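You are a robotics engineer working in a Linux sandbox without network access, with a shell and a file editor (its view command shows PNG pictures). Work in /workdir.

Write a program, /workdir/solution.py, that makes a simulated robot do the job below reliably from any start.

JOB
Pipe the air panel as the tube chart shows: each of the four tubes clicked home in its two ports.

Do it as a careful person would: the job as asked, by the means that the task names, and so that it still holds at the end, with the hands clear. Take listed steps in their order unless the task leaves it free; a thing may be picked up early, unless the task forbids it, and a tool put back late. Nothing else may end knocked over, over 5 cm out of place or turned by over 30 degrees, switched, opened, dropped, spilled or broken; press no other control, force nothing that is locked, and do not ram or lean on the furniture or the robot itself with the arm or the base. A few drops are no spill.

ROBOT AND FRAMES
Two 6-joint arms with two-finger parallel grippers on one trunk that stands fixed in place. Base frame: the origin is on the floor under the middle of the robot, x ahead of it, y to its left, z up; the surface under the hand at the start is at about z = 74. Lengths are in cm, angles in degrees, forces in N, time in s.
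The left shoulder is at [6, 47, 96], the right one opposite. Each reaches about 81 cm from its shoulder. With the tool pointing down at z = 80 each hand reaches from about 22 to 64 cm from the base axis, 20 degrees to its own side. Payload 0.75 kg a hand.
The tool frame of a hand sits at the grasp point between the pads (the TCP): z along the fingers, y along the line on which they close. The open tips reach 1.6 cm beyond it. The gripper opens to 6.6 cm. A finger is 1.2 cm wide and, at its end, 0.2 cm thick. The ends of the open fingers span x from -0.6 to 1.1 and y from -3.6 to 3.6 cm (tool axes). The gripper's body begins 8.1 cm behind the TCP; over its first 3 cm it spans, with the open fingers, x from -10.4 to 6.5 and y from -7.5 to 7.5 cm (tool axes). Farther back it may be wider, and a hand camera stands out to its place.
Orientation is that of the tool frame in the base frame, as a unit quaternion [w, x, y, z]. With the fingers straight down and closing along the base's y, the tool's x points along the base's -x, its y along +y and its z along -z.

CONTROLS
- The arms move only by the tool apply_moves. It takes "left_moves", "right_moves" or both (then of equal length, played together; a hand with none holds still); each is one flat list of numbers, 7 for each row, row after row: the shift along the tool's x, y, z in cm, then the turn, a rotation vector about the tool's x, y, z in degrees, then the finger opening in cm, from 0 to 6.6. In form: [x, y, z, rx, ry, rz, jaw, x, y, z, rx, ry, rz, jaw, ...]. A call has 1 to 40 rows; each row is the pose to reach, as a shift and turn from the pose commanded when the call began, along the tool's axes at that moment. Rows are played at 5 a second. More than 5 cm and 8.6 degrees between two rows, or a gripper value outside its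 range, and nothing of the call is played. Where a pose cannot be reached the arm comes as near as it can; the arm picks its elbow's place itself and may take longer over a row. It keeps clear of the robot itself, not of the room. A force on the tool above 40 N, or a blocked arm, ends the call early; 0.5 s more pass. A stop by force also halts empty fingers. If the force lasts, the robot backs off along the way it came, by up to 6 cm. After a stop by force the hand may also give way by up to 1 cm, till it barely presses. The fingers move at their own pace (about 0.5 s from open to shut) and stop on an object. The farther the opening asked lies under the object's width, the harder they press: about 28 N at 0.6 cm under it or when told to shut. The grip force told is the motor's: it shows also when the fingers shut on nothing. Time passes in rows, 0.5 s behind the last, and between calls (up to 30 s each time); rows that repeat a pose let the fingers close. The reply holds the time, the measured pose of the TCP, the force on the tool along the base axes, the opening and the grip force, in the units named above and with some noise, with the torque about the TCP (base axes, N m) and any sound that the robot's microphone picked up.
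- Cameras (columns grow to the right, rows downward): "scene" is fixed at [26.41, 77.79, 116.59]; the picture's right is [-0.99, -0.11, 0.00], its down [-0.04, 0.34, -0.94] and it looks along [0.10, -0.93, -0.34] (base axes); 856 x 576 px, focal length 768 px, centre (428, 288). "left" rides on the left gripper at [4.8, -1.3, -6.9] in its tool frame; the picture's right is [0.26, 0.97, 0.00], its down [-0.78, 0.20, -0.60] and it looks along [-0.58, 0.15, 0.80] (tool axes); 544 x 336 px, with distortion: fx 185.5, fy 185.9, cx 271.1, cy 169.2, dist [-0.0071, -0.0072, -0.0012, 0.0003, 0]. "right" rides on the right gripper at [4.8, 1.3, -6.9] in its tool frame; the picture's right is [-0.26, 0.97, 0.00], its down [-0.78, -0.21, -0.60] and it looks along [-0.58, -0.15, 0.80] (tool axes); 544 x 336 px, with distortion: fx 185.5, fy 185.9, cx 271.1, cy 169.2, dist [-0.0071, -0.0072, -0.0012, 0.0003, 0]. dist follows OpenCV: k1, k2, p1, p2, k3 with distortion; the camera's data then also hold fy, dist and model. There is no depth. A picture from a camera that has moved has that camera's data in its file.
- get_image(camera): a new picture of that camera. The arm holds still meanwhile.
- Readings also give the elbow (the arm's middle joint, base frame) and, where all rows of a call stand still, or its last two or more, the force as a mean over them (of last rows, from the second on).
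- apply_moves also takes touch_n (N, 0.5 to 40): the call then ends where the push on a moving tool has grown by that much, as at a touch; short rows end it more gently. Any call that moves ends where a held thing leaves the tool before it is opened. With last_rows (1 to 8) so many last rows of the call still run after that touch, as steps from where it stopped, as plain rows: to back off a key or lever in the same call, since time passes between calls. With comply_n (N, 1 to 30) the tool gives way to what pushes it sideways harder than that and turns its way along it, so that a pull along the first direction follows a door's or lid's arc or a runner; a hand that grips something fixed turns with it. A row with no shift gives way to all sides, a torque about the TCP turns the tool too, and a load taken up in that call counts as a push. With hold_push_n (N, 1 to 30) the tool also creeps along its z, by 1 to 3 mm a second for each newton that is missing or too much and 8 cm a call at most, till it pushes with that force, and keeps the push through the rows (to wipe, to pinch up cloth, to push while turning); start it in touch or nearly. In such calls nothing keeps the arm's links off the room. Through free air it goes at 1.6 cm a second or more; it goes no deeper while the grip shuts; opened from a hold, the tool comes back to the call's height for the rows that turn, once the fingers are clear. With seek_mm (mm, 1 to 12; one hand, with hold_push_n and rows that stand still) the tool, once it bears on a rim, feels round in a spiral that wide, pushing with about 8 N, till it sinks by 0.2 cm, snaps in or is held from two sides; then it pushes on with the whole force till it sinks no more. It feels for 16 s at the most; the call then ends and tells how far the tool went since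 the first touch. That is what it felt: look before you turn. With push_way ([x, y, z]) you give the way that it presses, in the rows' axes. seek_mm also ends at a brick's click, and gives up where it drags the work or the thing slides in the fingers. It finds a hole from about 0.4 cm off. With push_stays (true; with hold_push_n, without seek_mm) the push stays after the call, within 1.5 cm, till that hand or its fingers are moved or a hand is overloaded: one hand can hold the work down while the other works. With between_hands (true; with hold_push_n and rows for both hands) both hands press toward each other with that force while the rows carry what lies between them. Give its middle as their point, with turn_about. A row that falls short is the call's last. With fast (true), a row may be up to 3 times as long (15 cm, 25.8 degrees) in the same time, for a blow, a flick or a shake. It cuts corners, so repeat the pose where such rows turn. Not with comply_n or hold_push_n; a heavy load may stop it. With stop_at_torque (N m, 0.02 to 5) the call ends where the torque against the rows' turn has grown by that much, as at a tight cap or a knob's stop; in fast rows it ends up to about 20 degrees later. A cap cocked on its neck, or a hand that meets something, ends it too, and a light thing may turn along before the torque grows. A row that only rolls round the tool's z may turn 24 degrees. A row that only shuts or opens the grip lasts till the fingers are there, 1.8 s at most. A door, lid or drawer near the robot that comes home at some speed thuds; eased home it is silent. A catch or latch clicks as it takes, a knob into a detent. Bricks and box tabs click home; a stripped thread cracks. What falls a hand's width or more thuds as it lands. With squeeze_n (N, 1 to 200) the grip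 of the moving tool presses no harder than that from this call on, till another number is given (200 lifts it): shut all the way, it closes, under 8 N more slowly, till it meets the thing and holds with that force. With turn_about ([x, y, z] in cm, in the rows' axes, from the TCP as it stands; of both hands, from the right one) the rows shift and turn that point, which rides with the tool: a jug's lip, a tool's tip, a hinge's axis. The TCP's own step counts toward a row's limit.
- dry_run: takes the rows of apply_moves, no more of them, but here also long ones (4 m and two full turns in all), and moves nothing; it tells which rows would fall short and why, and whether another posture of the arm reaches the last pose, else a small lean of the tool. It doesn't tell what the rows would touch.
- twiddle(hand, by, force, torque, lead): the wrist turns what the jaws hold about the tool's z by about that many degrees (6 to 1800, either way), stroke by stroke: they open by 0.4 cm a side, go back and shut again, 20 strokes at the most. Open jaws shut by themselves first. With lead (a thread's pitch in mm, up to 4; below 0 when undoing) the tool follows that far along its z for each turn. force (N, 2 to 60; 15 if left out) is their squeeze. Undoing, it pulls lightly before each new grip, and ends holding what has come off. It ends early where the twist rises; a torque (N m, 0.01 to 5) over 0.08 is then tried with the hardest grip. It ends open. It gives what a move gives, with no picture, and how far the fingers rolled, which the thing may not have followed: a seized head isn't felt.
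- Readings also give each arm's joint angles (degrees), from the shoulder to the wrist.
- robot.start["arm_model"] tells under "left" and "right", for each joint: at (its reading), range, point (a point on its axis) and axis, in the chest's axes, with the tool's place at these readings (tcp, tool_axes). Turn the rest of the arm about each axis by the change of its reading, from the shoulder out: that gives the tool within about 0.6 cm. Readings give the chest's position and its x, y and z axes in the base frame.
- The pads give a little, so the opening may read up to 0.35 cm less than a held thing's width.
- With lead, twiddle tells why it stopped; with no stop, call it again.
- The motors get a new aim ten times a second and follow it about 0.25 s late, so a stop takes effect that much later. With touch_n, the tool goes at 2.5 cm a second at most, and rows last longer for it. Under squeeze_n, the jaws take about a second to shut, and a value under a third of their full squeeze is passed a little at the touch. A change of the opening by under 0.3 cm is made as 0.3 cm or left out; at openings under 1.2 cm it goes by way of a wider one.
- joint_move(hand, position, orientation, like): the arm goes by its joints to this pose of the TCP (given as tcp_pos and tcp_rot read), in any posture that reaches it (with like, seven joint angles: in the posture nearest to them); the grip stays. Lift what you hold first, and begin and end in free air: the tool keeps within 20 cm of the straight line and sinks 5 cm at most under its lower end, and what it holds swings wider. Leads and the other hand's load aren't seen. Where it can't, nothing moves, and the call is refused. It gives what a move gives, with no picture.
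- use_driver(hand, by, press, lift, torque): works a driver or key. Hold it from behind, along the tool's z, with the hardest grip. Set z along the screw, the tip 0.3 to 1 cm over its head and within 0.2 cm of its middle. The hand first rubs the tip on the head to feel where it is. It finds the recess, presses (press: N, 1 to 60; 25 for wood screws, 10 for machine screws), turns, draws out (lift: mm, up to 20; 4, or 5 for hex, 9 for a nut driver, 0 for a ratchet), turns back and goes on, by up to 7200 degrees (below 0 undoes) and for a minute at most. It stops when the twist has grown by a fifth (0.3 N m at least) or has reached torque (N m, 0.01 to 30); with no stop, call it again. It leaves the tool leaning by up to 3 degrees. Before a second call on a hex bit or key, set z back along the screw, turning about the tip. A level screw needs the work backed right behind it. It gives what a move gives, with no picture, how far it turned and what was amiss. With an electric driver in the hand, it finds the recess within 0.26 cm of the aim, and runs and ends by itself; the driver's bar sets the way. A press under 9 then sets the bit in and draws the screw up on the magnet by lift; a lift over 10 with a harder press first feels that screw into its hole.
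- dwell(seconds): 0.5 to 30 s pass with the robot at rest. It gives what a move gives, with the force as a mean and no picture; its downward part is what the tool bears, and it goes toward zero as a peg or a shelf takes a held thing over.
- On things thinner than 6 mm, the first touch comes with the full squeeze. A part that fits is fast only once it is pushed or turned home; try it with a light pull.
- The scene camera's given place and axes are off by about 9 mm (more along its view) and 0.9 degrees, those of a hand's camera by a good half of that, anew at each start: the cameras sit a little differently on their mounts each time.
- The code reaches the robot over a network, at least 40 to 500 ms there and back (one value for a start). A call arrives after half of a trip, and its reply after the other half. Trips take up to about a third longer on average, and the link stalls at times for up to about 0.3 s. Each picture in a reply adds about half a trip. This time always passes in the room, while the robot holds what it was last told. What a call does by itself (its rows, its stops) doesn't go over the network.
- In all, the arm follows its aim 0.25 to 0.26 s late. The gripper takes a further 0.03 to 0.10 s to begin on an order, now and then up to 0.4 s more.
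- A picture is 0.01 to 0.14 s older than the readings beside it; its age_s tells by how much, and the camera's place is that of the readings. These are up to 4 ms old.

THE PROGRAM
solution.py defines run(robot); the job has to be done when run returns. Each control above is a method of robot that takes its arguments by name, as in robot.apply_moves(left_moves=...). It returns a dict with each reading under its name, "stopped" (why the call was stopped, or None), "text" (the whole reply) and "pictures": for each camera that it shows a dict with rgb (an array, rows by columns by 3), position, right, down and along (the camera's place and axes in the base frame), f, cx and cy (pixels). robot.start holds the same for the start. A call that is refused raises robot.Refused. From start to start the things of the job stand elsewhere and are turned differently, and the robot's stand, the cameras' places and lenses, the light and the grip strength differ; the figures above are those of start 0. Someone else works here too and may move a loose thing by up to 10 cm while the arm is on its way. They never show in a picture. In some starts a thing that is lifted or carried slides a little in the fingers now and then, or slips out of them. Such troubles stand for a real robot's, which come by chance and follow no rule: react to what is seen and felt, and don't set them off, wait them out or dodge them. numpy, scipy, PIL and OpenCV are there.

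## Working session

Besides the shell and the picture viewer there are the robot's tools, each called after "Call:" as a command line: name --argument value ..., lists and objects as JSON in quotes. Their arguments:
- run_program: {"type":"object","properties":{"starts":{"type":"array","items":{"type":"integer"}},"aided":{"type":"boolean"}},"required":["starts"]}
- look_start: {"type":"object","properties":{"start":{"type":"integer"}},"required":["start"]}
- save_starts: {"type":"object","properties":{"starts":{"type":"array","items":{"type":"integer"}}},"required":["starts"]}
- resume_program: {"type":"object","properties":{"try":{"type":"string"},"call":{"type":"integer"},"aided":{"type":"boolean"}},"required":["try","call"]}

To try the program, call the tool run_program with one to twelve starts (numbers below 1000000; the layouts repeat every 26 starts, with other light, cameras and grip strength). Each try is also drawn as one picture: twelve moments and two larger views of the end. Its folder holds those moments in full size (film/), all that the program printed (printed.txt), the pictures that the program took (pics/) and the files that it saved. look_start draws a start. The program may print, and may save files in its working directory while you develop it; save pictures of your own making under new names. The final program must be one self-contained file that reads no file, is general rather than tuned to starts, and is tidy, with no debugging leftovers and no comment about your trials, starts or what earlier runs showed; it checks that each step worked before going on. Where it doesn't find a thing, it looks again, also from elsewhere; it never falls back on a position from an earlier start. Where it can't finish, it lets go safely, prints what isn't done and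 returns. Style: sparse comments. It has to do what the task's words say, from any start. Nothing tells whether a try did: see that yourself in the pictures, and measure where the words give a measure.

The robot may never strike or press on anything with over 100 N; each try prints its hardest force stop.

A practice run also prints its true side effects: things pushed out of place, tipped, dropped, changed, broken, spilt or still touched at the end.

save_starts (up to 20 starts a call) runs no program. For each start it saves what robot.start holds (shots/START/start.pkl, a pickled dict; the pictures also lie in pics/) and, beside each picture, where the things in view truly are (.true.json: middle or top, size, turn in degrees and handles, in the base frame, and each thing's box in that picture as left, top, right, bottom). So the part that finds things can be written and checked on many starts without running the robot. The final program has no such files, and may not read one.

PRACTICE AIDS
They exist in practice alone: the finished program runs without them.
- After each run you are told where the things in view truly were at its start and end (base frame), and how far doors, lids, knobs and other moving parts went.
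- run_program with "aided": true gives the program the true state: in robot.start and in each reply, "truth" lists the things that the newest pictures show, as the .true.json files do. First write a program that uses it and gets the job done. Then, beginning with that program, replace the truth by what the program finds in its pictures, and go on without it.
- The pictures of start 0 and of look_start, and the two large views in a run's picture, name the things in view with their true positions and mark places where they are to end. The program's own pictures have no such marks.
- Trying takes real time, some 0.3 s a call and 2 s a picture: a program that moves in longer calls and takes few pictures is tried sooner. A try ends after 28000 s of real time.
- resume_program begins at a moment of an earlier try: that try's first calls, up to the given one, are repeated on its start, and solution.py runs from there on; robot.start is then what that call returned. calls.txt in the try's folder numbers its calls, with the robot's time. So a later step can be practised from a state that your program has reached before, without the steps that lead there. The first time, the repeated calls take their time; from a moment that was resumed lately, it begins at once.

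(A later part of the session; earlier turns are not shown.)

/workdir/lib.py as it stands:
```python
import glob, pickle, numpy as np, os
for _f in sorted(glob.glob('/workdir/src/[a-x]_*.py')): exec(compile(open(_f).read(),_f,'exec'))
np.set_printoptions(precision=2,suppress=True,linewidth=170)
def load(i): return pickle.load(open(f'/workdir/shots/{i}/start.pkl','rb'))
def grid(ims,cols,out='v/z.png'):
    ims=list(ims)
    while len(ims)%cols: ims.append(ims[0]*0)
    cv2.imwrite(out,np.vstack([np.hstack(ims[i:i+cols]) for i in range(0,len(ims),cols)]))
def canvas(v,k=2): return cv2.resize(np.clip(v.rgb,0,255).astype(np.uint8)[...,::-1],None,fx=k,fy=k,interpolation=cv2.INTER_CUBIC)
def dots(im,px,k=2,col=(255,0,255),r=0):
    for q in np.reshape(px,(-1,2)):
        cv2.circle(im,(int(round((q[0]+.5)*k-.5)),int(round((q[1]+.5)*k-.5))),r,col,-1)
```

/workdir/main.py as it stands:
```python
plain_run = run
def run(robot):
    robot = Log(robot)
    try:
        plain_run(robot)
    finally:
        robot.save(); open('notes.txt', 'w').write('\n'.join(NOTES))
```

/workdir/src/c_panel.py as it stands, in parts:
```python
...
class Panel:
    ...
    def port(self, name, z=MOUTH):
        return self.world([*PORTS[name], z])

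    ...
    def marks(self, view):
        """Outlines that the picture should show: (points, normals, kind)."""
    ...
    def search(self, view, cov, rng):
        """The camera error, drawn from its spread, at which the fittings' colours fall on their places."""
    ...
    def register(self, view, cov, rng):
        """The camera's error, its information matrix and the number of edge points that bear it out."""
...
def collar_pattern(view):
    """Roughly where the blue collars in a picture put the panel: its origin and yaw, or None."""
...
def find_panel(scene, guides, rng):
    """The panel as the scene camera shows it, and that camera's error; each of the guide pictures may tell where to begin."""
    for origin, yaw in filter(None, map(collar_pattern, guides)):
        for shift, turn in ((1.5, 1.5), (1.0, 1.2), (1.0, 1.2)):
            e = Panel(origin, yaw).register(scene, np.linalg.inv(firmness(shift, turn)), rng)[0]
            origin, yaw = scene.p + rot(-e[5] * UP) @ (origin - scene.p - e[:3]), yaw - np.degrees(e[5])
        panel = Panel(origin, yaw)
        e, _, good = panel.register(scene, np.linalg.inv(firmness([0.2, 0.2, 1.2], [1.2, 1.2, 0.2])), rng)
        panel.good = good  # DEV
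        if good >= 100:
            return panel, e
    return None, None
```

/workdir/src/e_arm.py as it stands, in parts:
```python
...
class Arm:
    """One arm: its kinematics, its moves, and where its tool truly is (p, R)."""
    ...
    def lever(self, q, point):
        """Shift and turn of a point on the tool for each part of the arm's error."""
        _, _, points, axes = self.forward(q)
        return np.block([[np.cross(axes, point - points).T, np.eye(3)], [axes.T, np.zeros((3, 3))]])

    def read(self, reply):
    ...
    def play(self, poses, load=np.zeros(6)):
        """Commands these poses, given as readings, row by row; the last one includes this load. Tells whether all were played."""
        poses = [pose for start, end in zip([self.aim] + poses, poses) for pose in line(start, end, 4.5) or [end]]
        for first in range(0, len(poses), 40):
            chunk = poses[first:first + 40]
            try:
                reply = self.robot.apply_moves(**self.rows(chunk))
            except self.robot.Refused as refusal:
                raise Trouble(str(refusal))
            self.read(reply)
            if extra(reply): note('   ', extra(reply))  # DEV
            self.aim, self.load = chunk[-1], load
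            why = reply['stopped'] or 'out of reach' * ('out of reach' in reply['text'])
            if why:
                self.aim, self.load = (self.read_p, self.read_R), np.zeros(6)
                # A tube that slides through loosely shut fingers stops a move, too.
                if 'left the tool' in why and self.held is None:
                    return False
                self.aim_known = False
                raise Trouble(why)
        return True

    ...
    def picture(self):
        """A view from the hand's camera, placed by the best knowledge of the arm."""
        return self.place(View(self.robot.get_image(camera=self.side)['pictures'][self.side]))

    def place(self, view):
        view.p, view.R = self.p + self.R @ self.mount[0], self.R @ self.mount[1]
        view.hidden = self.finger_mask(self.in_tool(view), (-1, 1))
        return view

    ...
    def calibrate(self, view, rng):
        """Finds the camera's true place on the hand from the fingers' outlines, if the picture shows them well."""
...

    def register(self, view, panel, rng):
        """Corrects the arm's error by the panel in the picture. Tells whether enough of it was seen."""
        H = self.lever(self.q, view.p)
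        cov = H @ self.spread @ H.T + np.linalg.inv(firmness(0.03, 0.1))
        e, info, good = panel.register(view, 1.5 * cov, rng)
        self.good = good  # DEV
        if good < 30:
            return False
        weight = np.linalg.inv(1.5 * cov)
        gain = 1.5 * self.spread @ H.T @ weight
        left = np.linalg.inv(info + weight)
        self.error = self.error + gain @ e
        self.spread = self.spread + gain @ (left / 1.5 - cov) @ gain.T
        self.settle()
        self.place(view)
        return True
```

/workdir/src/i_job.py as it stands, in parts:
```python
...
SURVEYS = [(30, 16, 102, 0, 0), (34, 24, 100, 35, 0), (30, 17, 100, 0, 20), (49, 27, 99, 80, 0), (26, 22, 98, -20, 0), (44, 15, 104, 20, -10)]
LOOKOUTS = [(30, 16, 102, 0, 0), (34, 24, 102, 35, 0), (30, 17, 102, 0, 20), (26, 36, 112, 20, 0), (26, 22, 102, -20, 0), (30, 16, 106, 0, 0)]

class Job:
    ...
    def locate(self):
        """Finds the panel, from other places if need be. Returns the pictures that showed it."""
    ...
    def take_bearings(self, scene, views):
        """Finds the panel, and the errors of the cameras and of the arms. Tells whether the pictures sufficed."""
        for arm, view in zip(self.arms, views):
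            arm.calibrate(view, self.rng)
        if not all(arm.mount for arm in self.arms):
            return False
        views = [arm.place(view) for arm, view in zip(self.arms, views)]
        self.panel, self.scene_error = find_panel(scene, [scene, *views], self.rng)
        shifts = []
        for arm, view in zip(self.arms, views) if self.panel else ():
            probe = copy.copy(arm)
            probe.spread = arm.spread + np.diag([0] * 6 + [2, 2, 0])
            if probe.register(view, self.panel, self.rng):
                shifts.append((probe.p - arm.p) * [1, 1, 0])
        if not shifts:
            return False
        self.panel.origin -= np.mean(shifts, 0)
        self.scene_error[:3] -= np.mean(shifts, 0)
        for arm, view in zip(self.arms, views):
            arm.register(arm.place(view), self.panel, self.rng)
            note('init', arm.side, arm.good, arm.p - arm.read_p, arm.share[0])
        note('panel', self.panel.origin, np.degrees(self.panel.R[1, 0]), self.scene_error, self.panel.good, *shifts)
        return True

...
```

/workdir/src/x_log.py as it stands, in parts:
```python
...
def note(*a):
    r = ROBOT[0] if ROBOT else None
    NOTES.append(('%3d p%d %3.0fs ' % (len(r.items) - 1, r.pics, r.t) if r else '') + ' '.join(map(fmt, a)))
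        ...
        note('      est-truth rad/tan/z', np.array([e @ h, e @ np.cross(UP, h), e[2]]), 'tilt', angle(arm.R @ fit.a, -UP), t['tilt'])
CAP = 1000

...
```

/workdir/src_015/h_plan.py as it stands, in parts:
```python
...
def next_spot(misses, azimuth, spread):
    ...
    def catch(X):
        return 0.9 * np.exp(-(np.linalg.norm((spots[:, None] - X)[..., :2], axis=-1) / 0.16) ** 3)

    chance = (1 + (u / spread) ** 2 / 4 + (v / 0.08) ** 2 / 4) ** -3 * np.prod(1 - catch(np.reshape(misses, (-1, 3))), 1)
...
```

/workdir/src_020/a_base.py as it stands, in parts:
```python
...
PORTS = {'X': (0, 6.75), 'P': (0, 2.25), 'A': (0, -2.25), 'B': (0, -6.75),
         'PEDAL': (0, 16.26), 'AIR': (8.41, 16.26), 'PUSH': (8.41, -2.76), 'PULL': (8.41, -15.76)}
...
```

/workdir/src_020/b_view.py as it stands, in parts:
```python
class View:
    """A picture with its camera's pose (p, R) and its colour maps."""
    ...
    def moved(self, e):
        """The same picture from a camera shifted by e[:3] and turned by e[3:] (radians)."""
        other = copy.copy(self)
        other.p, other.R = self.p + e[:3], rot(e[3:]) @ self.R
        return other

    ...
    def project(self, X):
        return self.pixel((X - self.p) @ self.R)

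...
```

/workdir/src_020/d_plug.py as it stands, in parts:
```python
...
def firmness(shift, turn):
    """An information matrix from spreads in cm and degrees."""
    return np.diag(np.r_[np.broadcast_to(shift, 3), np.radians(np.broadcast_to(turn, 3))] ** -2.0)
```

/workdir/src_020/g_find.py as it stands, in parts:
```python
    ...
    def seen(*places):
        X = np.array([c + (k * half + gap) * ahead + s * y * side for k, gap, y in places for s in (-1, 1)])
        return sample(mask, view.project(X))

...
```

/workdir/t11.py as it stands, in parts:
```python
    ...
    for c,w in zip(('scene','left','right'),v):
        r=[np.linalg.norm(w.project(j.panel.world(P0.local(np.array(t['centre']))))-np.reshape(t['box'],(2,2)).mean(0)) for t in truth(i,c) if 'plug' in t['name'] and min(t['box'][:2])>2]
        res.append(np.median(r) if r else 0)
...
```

```bash
cd /workdir && sed -i "s/if 'plug' in t\['name'\] and min/if 'plug' in t['name'] and 'box' in t and min/" t11.py && (python3 t11.py $(seq 100 139) > /tmp/a.txt 2>&1 &  python3 t11.py $(seq 140 179) > /tmp/b.txt 2>&1; wait); cat /tmp/a.txt /tmp/b.txt | cut -c1-150
```

```text
100 22 [-0.09 -0.08] yaw -0.0 315 [144, 111] [0.85 0.94] px [2.03 1.16 1.41] err 0.1 2.3s []
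101 23 [ 0.   -0.11] yaw 0.5 266 [119, 119] [0.83 0.94] px [2.3  0.66 1.08] err 0.1 2.2s []
102 24 [0.15 0.4 ] yaw 0.7 269 [164, 105] [0.85 0.97] px [1.92 1.6  2.25] err 0.2 2.2s []
103 25 [-0.03 -0.46] yaw -0.4 317 [131, 184] [0.91 0.94] px [2.04 1.24 1.77] err 0.2 2.2s []
104 0 [-0.11 -0.61] yaw 0.2 351 [116, 125] [0.86 0.97] px [1.79 0.76 1.32] err 0.2 2.1s []
105 1 [-0.03 -0.41] yaw -0.3 289 [235, 129] [0.96 0.95] px [2.3  1.74 1.64] err 0.1 2.2s [('blue', 1)]
106 2 [-0.18 -0.52] yaw -0.8 240 [165, 202] [0.83 0.91] px [2.25 1.19 2.79] err 0.2 2.2s [('green', 1)]
107 3 [-0.54  0.24] yaw 0.9 320 [263, 13] [0.93 0.95] px [ 1.9   1.19 15.5 ] err 0.2 2.1s [('green', 'false 2.6', array([ 34.1, -16. ,  74.8])), ('blu
108 4 [-0.42  0.26] yaw 1.0 287 [127, 178] [0.84 0.91] px [2.09 1.37 1.37] err 0.2 2.2s []
109 5 [-0.16 -0.5 ] yaw -0.6 299 [205, 91] [0.91 0.97] px [2.34 0.85 1.23] err 0.2 2.2s []
110 6 [-0.34 -0.55] yaw -0.6 309 [86, 94] [0.86 0.98] px [2.19 2.42 2.99] err 0.2 2.2s []
111 7 [-0.26 -0.58] yaw -0.5 329 [127, 4] [0.84 0.96] px [ 2.21  2.14 11.89] err 0.2 2.1s []
112 8 [-0.26  0.23] yaw 0.4 275 [247, 148] [0.96 0.95] px [1.97 1.46 1.34] err 0.2 2.1s [('red', 'false 2.4', array([51.6,  6.8, 75.1]))]
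113 9 [-0.25  0.46] yaw 0.8 324 [295, 97] [0.95 0.95] px [2.32 1.46 1.13] err 0.1 2.2s []
114 10 [-0.21  0.54] yaw 0.3 303 [118, 183] [0.8  0.98] px [2.44 0.97 1.19] err 0.2 2.1s []
115 11 [ 0.27 -0.1 ] yaw 0.5 344 [113, 112] [0.88 0.94] px [1.93 0.84 2.28] err 0.2 2.1s [('blue', 'false 2.3', array([52.4,  1.3, 76.8]))]
116 12 [-0.22 -0.05] yaw -0.0 210 [140, 194] [0.89 0.96] px [1.79 1.42 1.54] err 0.1 2.2s []
117 13 [-0.34  0.22] yaw -0.8 281 [266, 73] [0.87 0.96] px [1.67 1.19 1.81] err 0.1 2.1s []
118 14 [-0.11  0.17] yaw -0.1 278 [142, 139] [0.84 0.95] px [1.52 1.24 2.11] err 0.1 2.1s []
119 15 [-0.07 -0.57] yaw 0.4 296 [209, 136] [0.95 0.92] px [2.22 1.18 1.67] err 0.1 2.3s []
120 16 [ 0.   -0.23] yaw -0.5 287 [169, 37] [0.91 0.94] px [2.39 0.84 3.25] err 0.1 2.2s []
121 17 [0.2 0. ] yaw 0.6 280 [179, 99] [0.86 1.  ] px [1.99 0.87 2.2 ] err 0.2 2.3s []
122 18 [-0.21 -0.09] yaw 0.2 289 [123, 109] [0.86 0.96] px [1.98 0.96 1.46] err 0.1 2.2s []
123 19 [0.11 0.21] yaw 0.7 293 [122, 87] [0.79 0.98] px [2.38 0.88 1.95] err 0.2 2.2s []
124 20 [-0.18 -0.01] yaw 0.2 257 [203, 58] [0.78 0.99] px [1.88 0.75 2.13] err 0.2 2.1s []
125 21 [-0.36 -0.49] yaw -0.0 342 [153, 183] [0.84 0.93] px [2.33 0.7  1.54] err 0.1 2.1s []
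126 22 [-0.21 -0.17] yaw -0.4 283 [159, 173] [0.88 0.97] px [2.55 0.92 0.92] err 0.1 2.2s []
127 23 [ 0.03 -0.23] yaw 0.2 302 [257, 96] [0.82 1.  ] px [2.15 1.19 1.45] err 0.1 2.2s []
128 24 [ 0.57 -0.1 ] yaw 0.1 313 [247, 70] [0.9  0.97] px [2.35 1.14 2.28] err 0.3 2.1s []
129 25 [-0.15 -0.28] yaw 0.4 279 [154, 206] [0.89 0.93] px [2.03 1.03 1.94] err 0.1 2.1s []
130 0 [-0.07 -0.72] yaw 0.3 290 [92, 156] [0.89 0.94] px [2.   0.99 2.28] err 0.1 2.1s []
131 1 [-0.2  -0.32] yaw 0.2 311 [187, 125] [0.88 0.96] px [1.82 0.75 1.47] err 0.1 2.1s []
132 2 [-0.37 -0.55] yaw -0.4 303 [147, 132] [0.9  0.92] px [1.91 1.01 1.23] err 0.1 2.2s [('green', 1)]
133 3 [-0.98 -0.01] yaw 0.2 292 [116, 103] [0.91 0.94] px [2.04 0.98 1.09] err 0.2 2.1s []
134 4 [-0.37  0.32] yaw 0.4 324 [118, 111] [0.86 0.99] px [1.61 1.09 1.2 ] err 0.2 2.1s []
135 5 [-0.15 -0.38] yaw -0.8 347 [172, 164] [0.83 0.95] px [2.11 1.18 1.33] err 0.2 2.1s []
136 6 [-0.1  -0.51] yaw 0.6 307 [105, 98] [0.84 0.98] px [2.09 1.83 2.14] err 0.2 2.1s []
137 7 [-0.02 -0.24] yaw -0.2 331 [153, 146] [0.89 0.95] px [2.34 2.01 1.84] err 0.2 2.1s []
138 8 [-0.36  0.32] yaw 0.3 278 [146, 124] [0.89 0.97] px [2.36 1.32 1.13] err 0.1 2.2s [('red', 1)]
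139 9 [-0.43  0.18] yaw 0.3 342 [252, 124] [0.88 0.94] px [1.65 1.76 1.31] err 0.2 2.1s []
140 10 [-0.06  0.69] yaw 1.3 275 [154, 122] [0.89 0.99] px [2.29 0.93 1.1 ] err 0.1 2.4s []
141 11 [ 0.27 -0.24] yaw -0.4 234 [141, 122] [0.9  0.96] px [1.83 0.92 1.73] err 0.1 2.2s []
142 12 [-0.15  0.11] yaw 1.1 302 [154, 177] [0.89 0.94] px [2.37 0.99 0.  ] err 0.1 2.3s []
143 13 [-0.37  0.6 ] yaw 0.3 297 [129, 42] [0.88 0.93] px [1.91 0.81 0.92] err 0.1 2.1s []
144 14 [-0.24  0.25] yaw 0.3 312 [140, 121] [0.85 0.96] px [1.96 1.29 1.71] err 0.1 2.2s []
145 15 [-0.19 -0.52] yaw -0.1 202 [103, 161] [0.8  0.96] px [1.66 1.14 1.  ] err 0.2 2.1s [('yellow', 'false 25.1', array([ 23.3, -22.2,  74.8]))]
146 16 [-0.03  0.03] yaw -0.5 323 [249, 62] [0.9  0.96] px [2.13 0.88 2.2 ] err 0.2 2.2s []
147 17 [-0.03 -0.09] yaw -0.2 309 [136, 124] [0.88 1.  ] px [1.79 1.15 2.34] err 0.1 2.1s []
148 18 [-0.15 -0.11] yaw 0.3 276 [106, 183] [0.9  0.95] px [2.13 1.05 1.83] err 0.1 2.1s []
149 19 [-0.08 -0.25] yaw -0.5 310 [146, 93] [0.88 0.96] px [1.9  1.23 1.82] err 0.2 2.1s []
150 20 [-0.24 -0.06] yaw -0.4 298 [113, 64] [0.88 0.97] px [1.4  0.84 3.9 ] err 0.2 2.1s []
151 21 [-0.45 -0.38] yaw 0.0 269 [150, 157] [0.84 0.96] px [1.58 0.65 1.45] err 0.1 2.2s [('yellow', 1)]
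152 22 [-0.12 -0.05] yaw 0.1 302 [148, 216] [0.9  0.98] px [2.28 1.19 2.59] err 0.2 2.2s []
153 23 [-0.08 -0.15] yaw -0.1 321 [92, 91] [0.91 1.  ] px [2.26 1.08 1.59] err 0.1 2.1s []
154 24 [0.09 0.29] yaw 0.3 263 [166, 103] [0.9  0.94] px [2.11 1.46 2.34] err 0.1 2.0s []
155 25 [-0.07 -0.45] yaw 0.0 276 [103, 172] [0.84 0.98] px [2.11 0.79 1.97] err 0.1 2.1s []
156 0 [-0.04 -0.54] yaw 0.3 335 [243, 130] [0.89 0.96] px [2.15 0.94 1.7 ] err 0.1 2.1s []
157 1 [-0.04 -0.17] yaw 0.8 354 [210, 176] [0.88 0.98] px [2.09 1.26 1.55] err 0.1 2.2s []
158 2 [-0.39 -0.42] yaw 0.3 323 [137, 201] [0.81 0.96] px [1.87 0.79 0.97] err 0.1 2.1s [('green', 1)]
159 3 [-0.91  0.14] yaw 0.6 291 [112, 129] [0.89 0.96] px [2.24 1.34 1.17] err 0.2 2.1s []
160 4 [-0.54 -0.21] yaw -0.5 198 [136, 113] [0.88 0.98] px [1.94 1.3  1.24] err 0.1 2.1s []
161 5 [-0.14 -0.26] yaw -0.4 342 [161, 136] [0.82 0.97] px [2.47 0.94 1.46] err 0.1 2.0s []
162 6 [-0.14 -0.48] yaw -0.0 298 [159, 74] [0.85 0.97] px [2.19 0.88 1.79] err 0.2 2.1s []
163 7 [-0.05 -0.24] yaw 0.1 287 [119, 121] [0.89 0.99] px [2.2  2.2  2.33] err 0.1 2.1s []
164 8 [-0.39  0.35] yaw 0.6 345 [234, 148] [0.95 0.99] px [2.06 0.89 1.33] err 0.1 2.1s []
165 9 [-0.37  0.43] yaw 0.8 348 [136, 192] [0.78 0.95] px [1.63 1.44 1.35] err 0.2 2.1s []
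166 10 [-0.35  0.5 ] yaw -0.0 276 [91, 182] [0.86 0.96] px [2.2  1.32 1.36] err 0.1 2.1s []
167 11 [ 0.12 -0.25] yaw -0.7 311 [130, 155] [0.9  0.94] px [2.1  0.62 1.48] err 0.1 2.2s []
168 12 [-0.28 -0.16] yaw 0.1 302 [100, 160] [0.93 0.94] px [2.22 1.1  1.1 ] err 0.1 2.3s []
169 13 [-0.49  0.39] yaw 0.1 300 [167, 87] [0.91 0.95] px [2.61 0.52 0.9 ] err 0.2 2.1s []
170 14 [-0.62  0.36] yaw 0.7 222 [97, 117] [0.83 0.96] px [1.87 1.65 1.52] err 0.1 2.0s []
171 15 [-0.21 -0.74] yaw -0.2 294 [259, 107] [0.97 0.96] px [1.7  0.   1.79] err 0.2 2.1s []
172 16 [-0.15  0.09] yaw -0.2 267 [192, 82] [0.93 0.93] px [1.75 0.84 2.06] err 0.2 2.2s []
173 17 [ 0.18 -0.61] yaw -0.7 291 [197, 76] [0.89 0.96] px [2.1  1.12 2.14] err 0.2 2.1s []
174 18 [-0.2  -0.07] yaw 0.4 282 [113, 212] [0.91 0.93] px [1.88 0.88 1.45] err 0.1 2.1s []
175 19 [-0.07 -0.21] yaw 0.9 331 [135, 105] [0.9  0.96] px [1.87 1.36 1.73] err 0.1 2.1s []
176 20 [-0.15 -0.2 ] yaw -0.3 286 [211, 76] [0.75 0.99] px [2.09 0.68 2.67] err 0.1 2.1s []
177 21 [-0.34 -0.34] yaw 0.6 294 [141, 179] [0.89 1.  ] px [2.47 1.04 1.57] err 0.1 2.2s []
178 22 [-0.15 -0.04] yaw 0.3 231 [152, 156] [0.85 0.95] px [1.7  1.06 1.89] err 0.1 2.2s []
179 23 [-0.35 -0.39] yaw -0.4 294 [237, 94] [0.85 0.93] px [2.19 1.1  1.97] err 0.2 2.1s []
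```

```bash
cd /workdir && cat > t16.py <<'E'
from lib import *
import sys
for i in map(int,sys.argv[1:]):
    class F:
        start=load(i); Refused=KeyError
    j=Job(F); j.locate()
    for side in ('left','right'):
        a=Arm(F,side); v=View(F.start['pictures'][side]); a.calibrate(v,j.rng); a.place(v)
        H=a.lever(a.q,v.p); cov=1.5*(H@a.spread@H.T+np.linalg.inv(firmness(.03,.1)))
        R=[j.panel.register(v,cov,j.rng) for _ in range(8)]
        g=np.array([r[2] for r in R]); e=R[g.argmax()][0]
        if g.min()<0.8*g.max() or g.max()<50: print(i,side,g,'mahal %.1f'%np.sqrt(e@np.linalg.inv(cov)@e),e[:3],np.degrees(e[3:]))
E
(python3 t16.py $(seq 100 139) > /tmp/a.txt 2>&1 &  python3 t16.py $(seq 140 179) > /tmp/b.txt 2>&1; wait); cat /tmp/a.txt /tmp/b.txt | cut -c1-150
```

```text
107 right [13 14 13 14 16 14 16 16] mahal 1.5 [0.36 1.04 0.69] [ 4.1  -1.53 -2.62]
111 right [94 16 94 12 13 94 94 13] mahal 1.0 [-0.37 -0.45  0.4 ] [0.56 2.46 0.85]
120 right [37 37 37 37 37 37 37 37] mahal 1.2 [ 0.05 -0.14 -0.63] [-1.58  1.54 -3.45]
143 right [42 42 42 42 42 42 42 42] mahal 0.9 [ 0.08 -0.55  0.13] [-2.   -0.89  1.98]
```

```bash
cd /workdir && cat > t17.py <<'E'
from lib import *
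import sys
ims=[]
for i in (107,111):
    class F:
        start=load(i); Refused=KeyError
    j=Job(F); j.locate(); side='right'
    a=Arm(F,side); v=View(F.start['pictures'][side]); a.calibrate(v,j.rng); a.place(v)
    H=a.lever(a.q,v.p); cov=1.5*(H@a.spread@H.T+np.linalg.inv(firmness(.03,.1)))
    im=canvas(v,2)
    for X,n,k in j.panel.marks(v): dots(im,v.project(X),2,(0,255,0),0)
    for _ in range(6):
        w=v.moved(j.panel.search(v,cov,j.rng))
        dots(im,w.project(np.array([j.panel.port(n) for n in PORTS])),2,(255,0,255),2)
    ims.append(im[100:560])
grid(ims,1)
E
python3 t17.py
```

```text
(no output)
```

View /workdir/v/z.png

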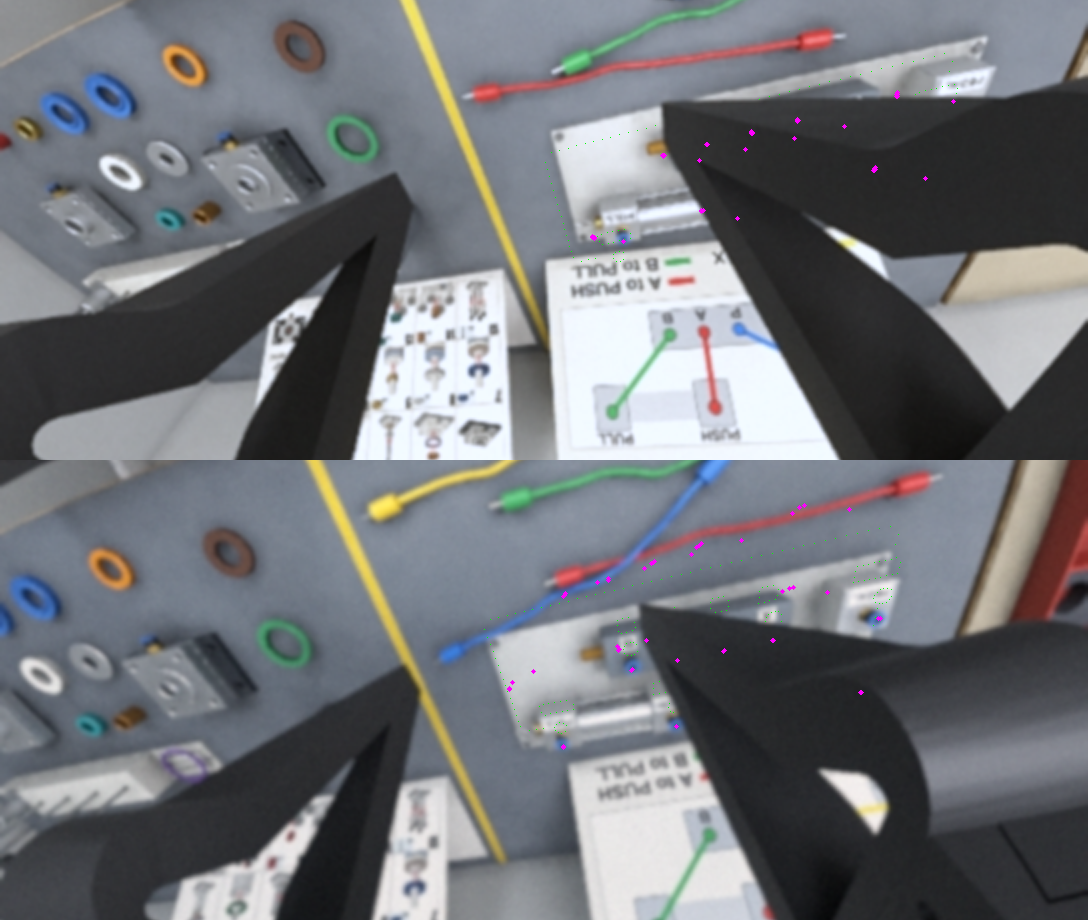

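```bash
cd /workdir && python3 - <<'E'
def sub(f,a,b,n=1):
    s=open(f).read(); assert s.count(a)==n,(f,a,s.count(a)); open(f,'w').write(s.replace(a,b))
sub('src/e_arm.py','''    def register(self, view, panel, rng):
        """Corrects the arm's error by the panel in the picture. Tells whether enough of it was seen."""''','''    def register(self, view, panel, rng, searches=2):
        """Corrects the arm's error by the panel in the picture. Tells how many edge points bore that out."""''')
sub('src/e_arm.py','''        e, info, good = panel.register(view, 1.5 * cov, rng)
''','''        e, info, good = max((panel.register(view, 1.5 * cov, rng) for _ in range(searches)), key=lambda fit: fit[2])
''')
sub('src/e_arm.py','''            return False
        weight''','''            return 0
        weight''')
sub('src/e_arm.py','''        self.place(view)
        return True''','''        self.place(view)
        return good''')
sub('src/i_job.py','''        shifts = []
        for arm, view in zip(self.arms, views) if self.panel else ():
            probe = copy.copy(arm)
            probe.spread = arm.spread + np.diag([0] * 6 + [2, 2, 0])
            if probe.register(view, self.panel, self.rng):
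                shifts.append((probe.p - arm.p) * [1, 1, 0])
        if not shifts:
            return False
''','''        shifts = []
        for arm, view in zip(self.arms, views):
            probe = copy.copy(arm)
            probe.spread = arm.spread + np.diag([0] * 6 + [2, 2, 0])
            if not self.panel or probe.register(view, self.panel, self.rng, 6) < 60:
                return False
            shifts.append((probe.p - arm.p) * [1, 1, 0])
''')
sub('src/i_job.py','''            arm.register(arm.place(view), self.panel, self.rng)
            note('init\'''','''            arm.register(arm.place(view), self.panel, self.rng, 8)
            note('init\'''')
sub('src/i_job.py',"LOOKOUTS = [(30, 16, 102, 0, 0), (34, 24, 102, 35, 0), (30, 17, 102, 0, 20), (26, 36, 112, 20, 0), (26, 22, 102, -20, 0), (30, 16, 106, 0, 0)]",
"LOOKOUTS = [(30, 17, 101, 0, 20), (34, 24, 101, 35, 0), (30, 14, 101, 10, 20), (26, 22, 101, -20, 10), (26, 30, 108, 20, 20), (30, 16, 102, 0, 0)]")
E
cat > t18.py <<'E'
from lib import *
import sys, json
rng=np.random.default_rng(1)
def pic(f):
    j=json.load(open(f+'.json')); j['rgb']=cv2.imread(f+'.png')[...,::-1].copy(); return j
if sys.argv[1]=='a':
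    v=View(pic('runs/024_start268/pics/000_scene')); p,e=find_panel(v,[v],rng); print(268,p.origin,p.good,e)
for i in map(int,sys.argv[2:]):
    class F:
        start=load(i); Refused=KeyError
    sc=View(F.start['pictures']['scene']); p,e=find_panel(sc,[sc],rng); true=sc.moved(e); out=[]
    # camera errors far larger than usual
    for sign in (-1,1):
        w=true.moved(np.r_[rng.normal(size=3)*.7,sign*np.radians(2.6)*true.R[:,0]+np.radians(.8)*rng.normal(size=3)*[0,1,1]])
        q,f=find_panel(w,[w],rng); out.append(q.good if q else 0)
    for side in ('left','right'):
        a=Arm(F,side); v=View(F.start['pictures'][side]); a.calibrate(v,rng); a.place(v)
        q,f=find_panel(sc,[v],rng); out.append(q.good if q else (-1 if collar_pattern(v) is None else 0))
    print(i,p.good,out,end=' | ')
E
(python3 t18.py a $(seq 100 125) > /tmp/a.txt 2>&1 &  python3 t18.py b $(seq 126 151) > /tmp/b.txt 2>&1; wait); cat /tmp/a.txt /tmp/b.txt
```

```text
268 [46.32 10.4   0.  ] 262 [ 0.   -0.   -0.49  0.03  0.   -0.  ]
100 315 [313, 316, 315, 315] | 101 266 [266, 265, -1, 265] | 102 269 [268, 269, 269, -1] | 103 317 [317, 317, -1, 317] | 104 351 [352, 351, -1, 351] | 105 289 [289, 289, 289, -1] | 106 240 [240, 240, 239, 240] | 107 320 [320, 319, 320, -1] | 108 287 [292, 288, -1, 287] | 109 299 [301, 299, 300, 300] | 110 309 [307, 309, 309, -1] | 111 329 [330, 328, -1, 329] | 112 275 [274, 269, 274, -1] | 113 324 [324, 327, 324, -1] | 114 303 [304, 302, -1, 303] | 115 344 [344, 342, 344, 344] | 116 210 [207, 208, 210, 210] | 117 281 [281, 281, 281, -1] | 118 278 [278, 279, -1, -1] | 119 296 [294, 296, 296, 296] | 120 287 [287, 288, 287, -1] | 121 280 [282, 278, 280, 280] | 122 289 [288, 290, -1, -1] | 123 293 [292, 292, -1, -1] | 124 257 [257, 254, 257, -1] | 125 342 [340, 342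, 342, 342] | 126 283 [286, 284, 283, 0] | 127 302 [302, 303, 117, 302] | 128 313 [317, 313, 313, -1] | 129 279 [280, 280, -1, 279] | 130 290 [291, 294, -1, 290] | 131 310 [310, 312, 310, -1] | 132 303 [302, 304, -1, -1] | 133 292 [291, 292, -1, -1] | 134 324 [321, 322, -1, 324] | 135 347 [347, 347, 347, 347] | 136 307 [305, 306, -1, 307] | 137 331 [329, 329, 331, 331] | 138 278 [276, 276, 278, -1] | 139 342 [340, 342, 342, 342] | 140 275 [275, 276, 275, 275] | 141 234 [232, 227, 234, -1] | 142 302 [302, 300, -1, 302] | 143 297 [297, 300, 297, -1] | 144 312 [309, 308, -1, -1] | 145 202 [204, 214, -1, 202] | 146 323 [320, 321, 323, -1] | 147 309 [307, 302, 309, 309] | 148 276 [278, 276, -1, 276] | 149 310 [310, 310, 310, -1] | 150 298 [297, 297, -1, -1] | 151 269 [272, 273, 269, 269] | 
```

```bash
cd /workdir && sed -i 's/        if good >= 100:/        if good >= 130:/' src/c_panel.py && python3 - <<'E'
import glob,re,numpy as np
G=[];big=[]
for f in sorted(glob.glob('runs/01[69]_start*/notes.txt')):
    L=[re.match(r'\s*(\d+) p\d+\s+\d+s\s+look (\w+) (\d+) \[(.*)\]',l) for l in open(f)]
    L=[m for m in L if m]
    for a,b in zip(L,L[1:]):
        if a[2]=='left' and b[2]=='right' and int(b[1])==int(a[1])+1:
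            G+=[int(a[3]),int(b[3])]
            if min(int(a[3]),int(b[3]))<40: print(f[5:16],a[1],a[3],b[3],end=' | ')
    for m in L:
        d=np.linalg.norm([float(x) for x in m[4].split()])
        if d>0.7: big.append((f[5:16],m[1],m[2],m[3],round(d,2)))
print(); print(len(G),np.percentile(G,[0,1,5,25,50])); print(big)
E
```

```text
016_start0/ 437 96 35 | 016_start19 504 23 46 | 016_start2/ 491 16 87 | 016_start5/ 444 23 100 | 016_start7/ 316 108 0 | 016_start7/ 370 114 9 | 016_start7/ 421 115 0 | 016_start7/ 484 102 0 | 016_start8/ 525 96 39 | 019_start11 346 110 12 | 019_start11 455 109 0 | 019_start11 488 113 0 | 019_start11 545 102 0 | 019_start11 594 86 0 | 019_start11 647 95 0 | 019_start13 427 81 36 | 019_start16 156 103 39 | 019_start16 210 105 34 | 019_start16 264 99 33 | 019_start16 371 86 34 | 019_start16 430 85 34 | 019_start17 255 115 0 | 019_start17 308 101 0 | 019_start17 358 109 0 | 019_start17 406 102 0 | 019_start17 454 90 0 | 019_start18 474 17 64 | 019_start22 261 97 12 | 019_start22 338 106 0 | 019_start22 399 96 10 | 019_start22 428 90 0 | 019_start22 494 87 0 | 019_start3/ 531 32 43 | 019_start9/ 443 28 46 | 
724 [  0.     0.    42.    89.75 102.  ]
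[('016_start10', '308', 'left', '61', np.float64(0.77)), ('016_start14', '18', 'left', '225', np.float64(2.71)), ('016_start21', '19', 'right', '69', np.float64(0.7)), ('016_start3/', '6', 'right', '156', np.float64(1.28)), ('016_start3/', '78', 'left', '54', np.float64(0.88)), ('019_start11', '30', 'left', '96', np.float64(0.77)), ('019_start13', '6', 'right', '66', np.float64(0.85)), ('019_start15', '67', 'right', '147', np.float64(1.23)), ('019_start3/', '6', 'right', '140', np.float64(1.17)), ('019_start3/', '113', 'left', '53', np.float64(0.89)), ('019_start9/', '16', 'left', '294', np.float64(0.78))]
```

```bash
cd /workdir && sed -i 's/searches=2)/searches=1)/' src/e_arm.py && sed -i 's/^CAP = 1000/CAP = 2200/' src/x_log.py && ./mk.sh main.py && cp -r src src_026 && python3 t11.py 100 111 116 | cut -c1-150
```

```text
100 22 [-0.09 -0.08] yaw -0.0 315 [144, 111] [0.85 0.94] px [2.03 1.16 1.41] err 0.1 6.1s []
111 FAIL AttributeError("type object 'F' has no attribute 'apply_moves'")
116 12 [-0.22 -0.05] yaw -0.0 210 [140, 194] [0.89 0.96] px [1.79 1.42 1.54] err 0.1 6.4s []
```

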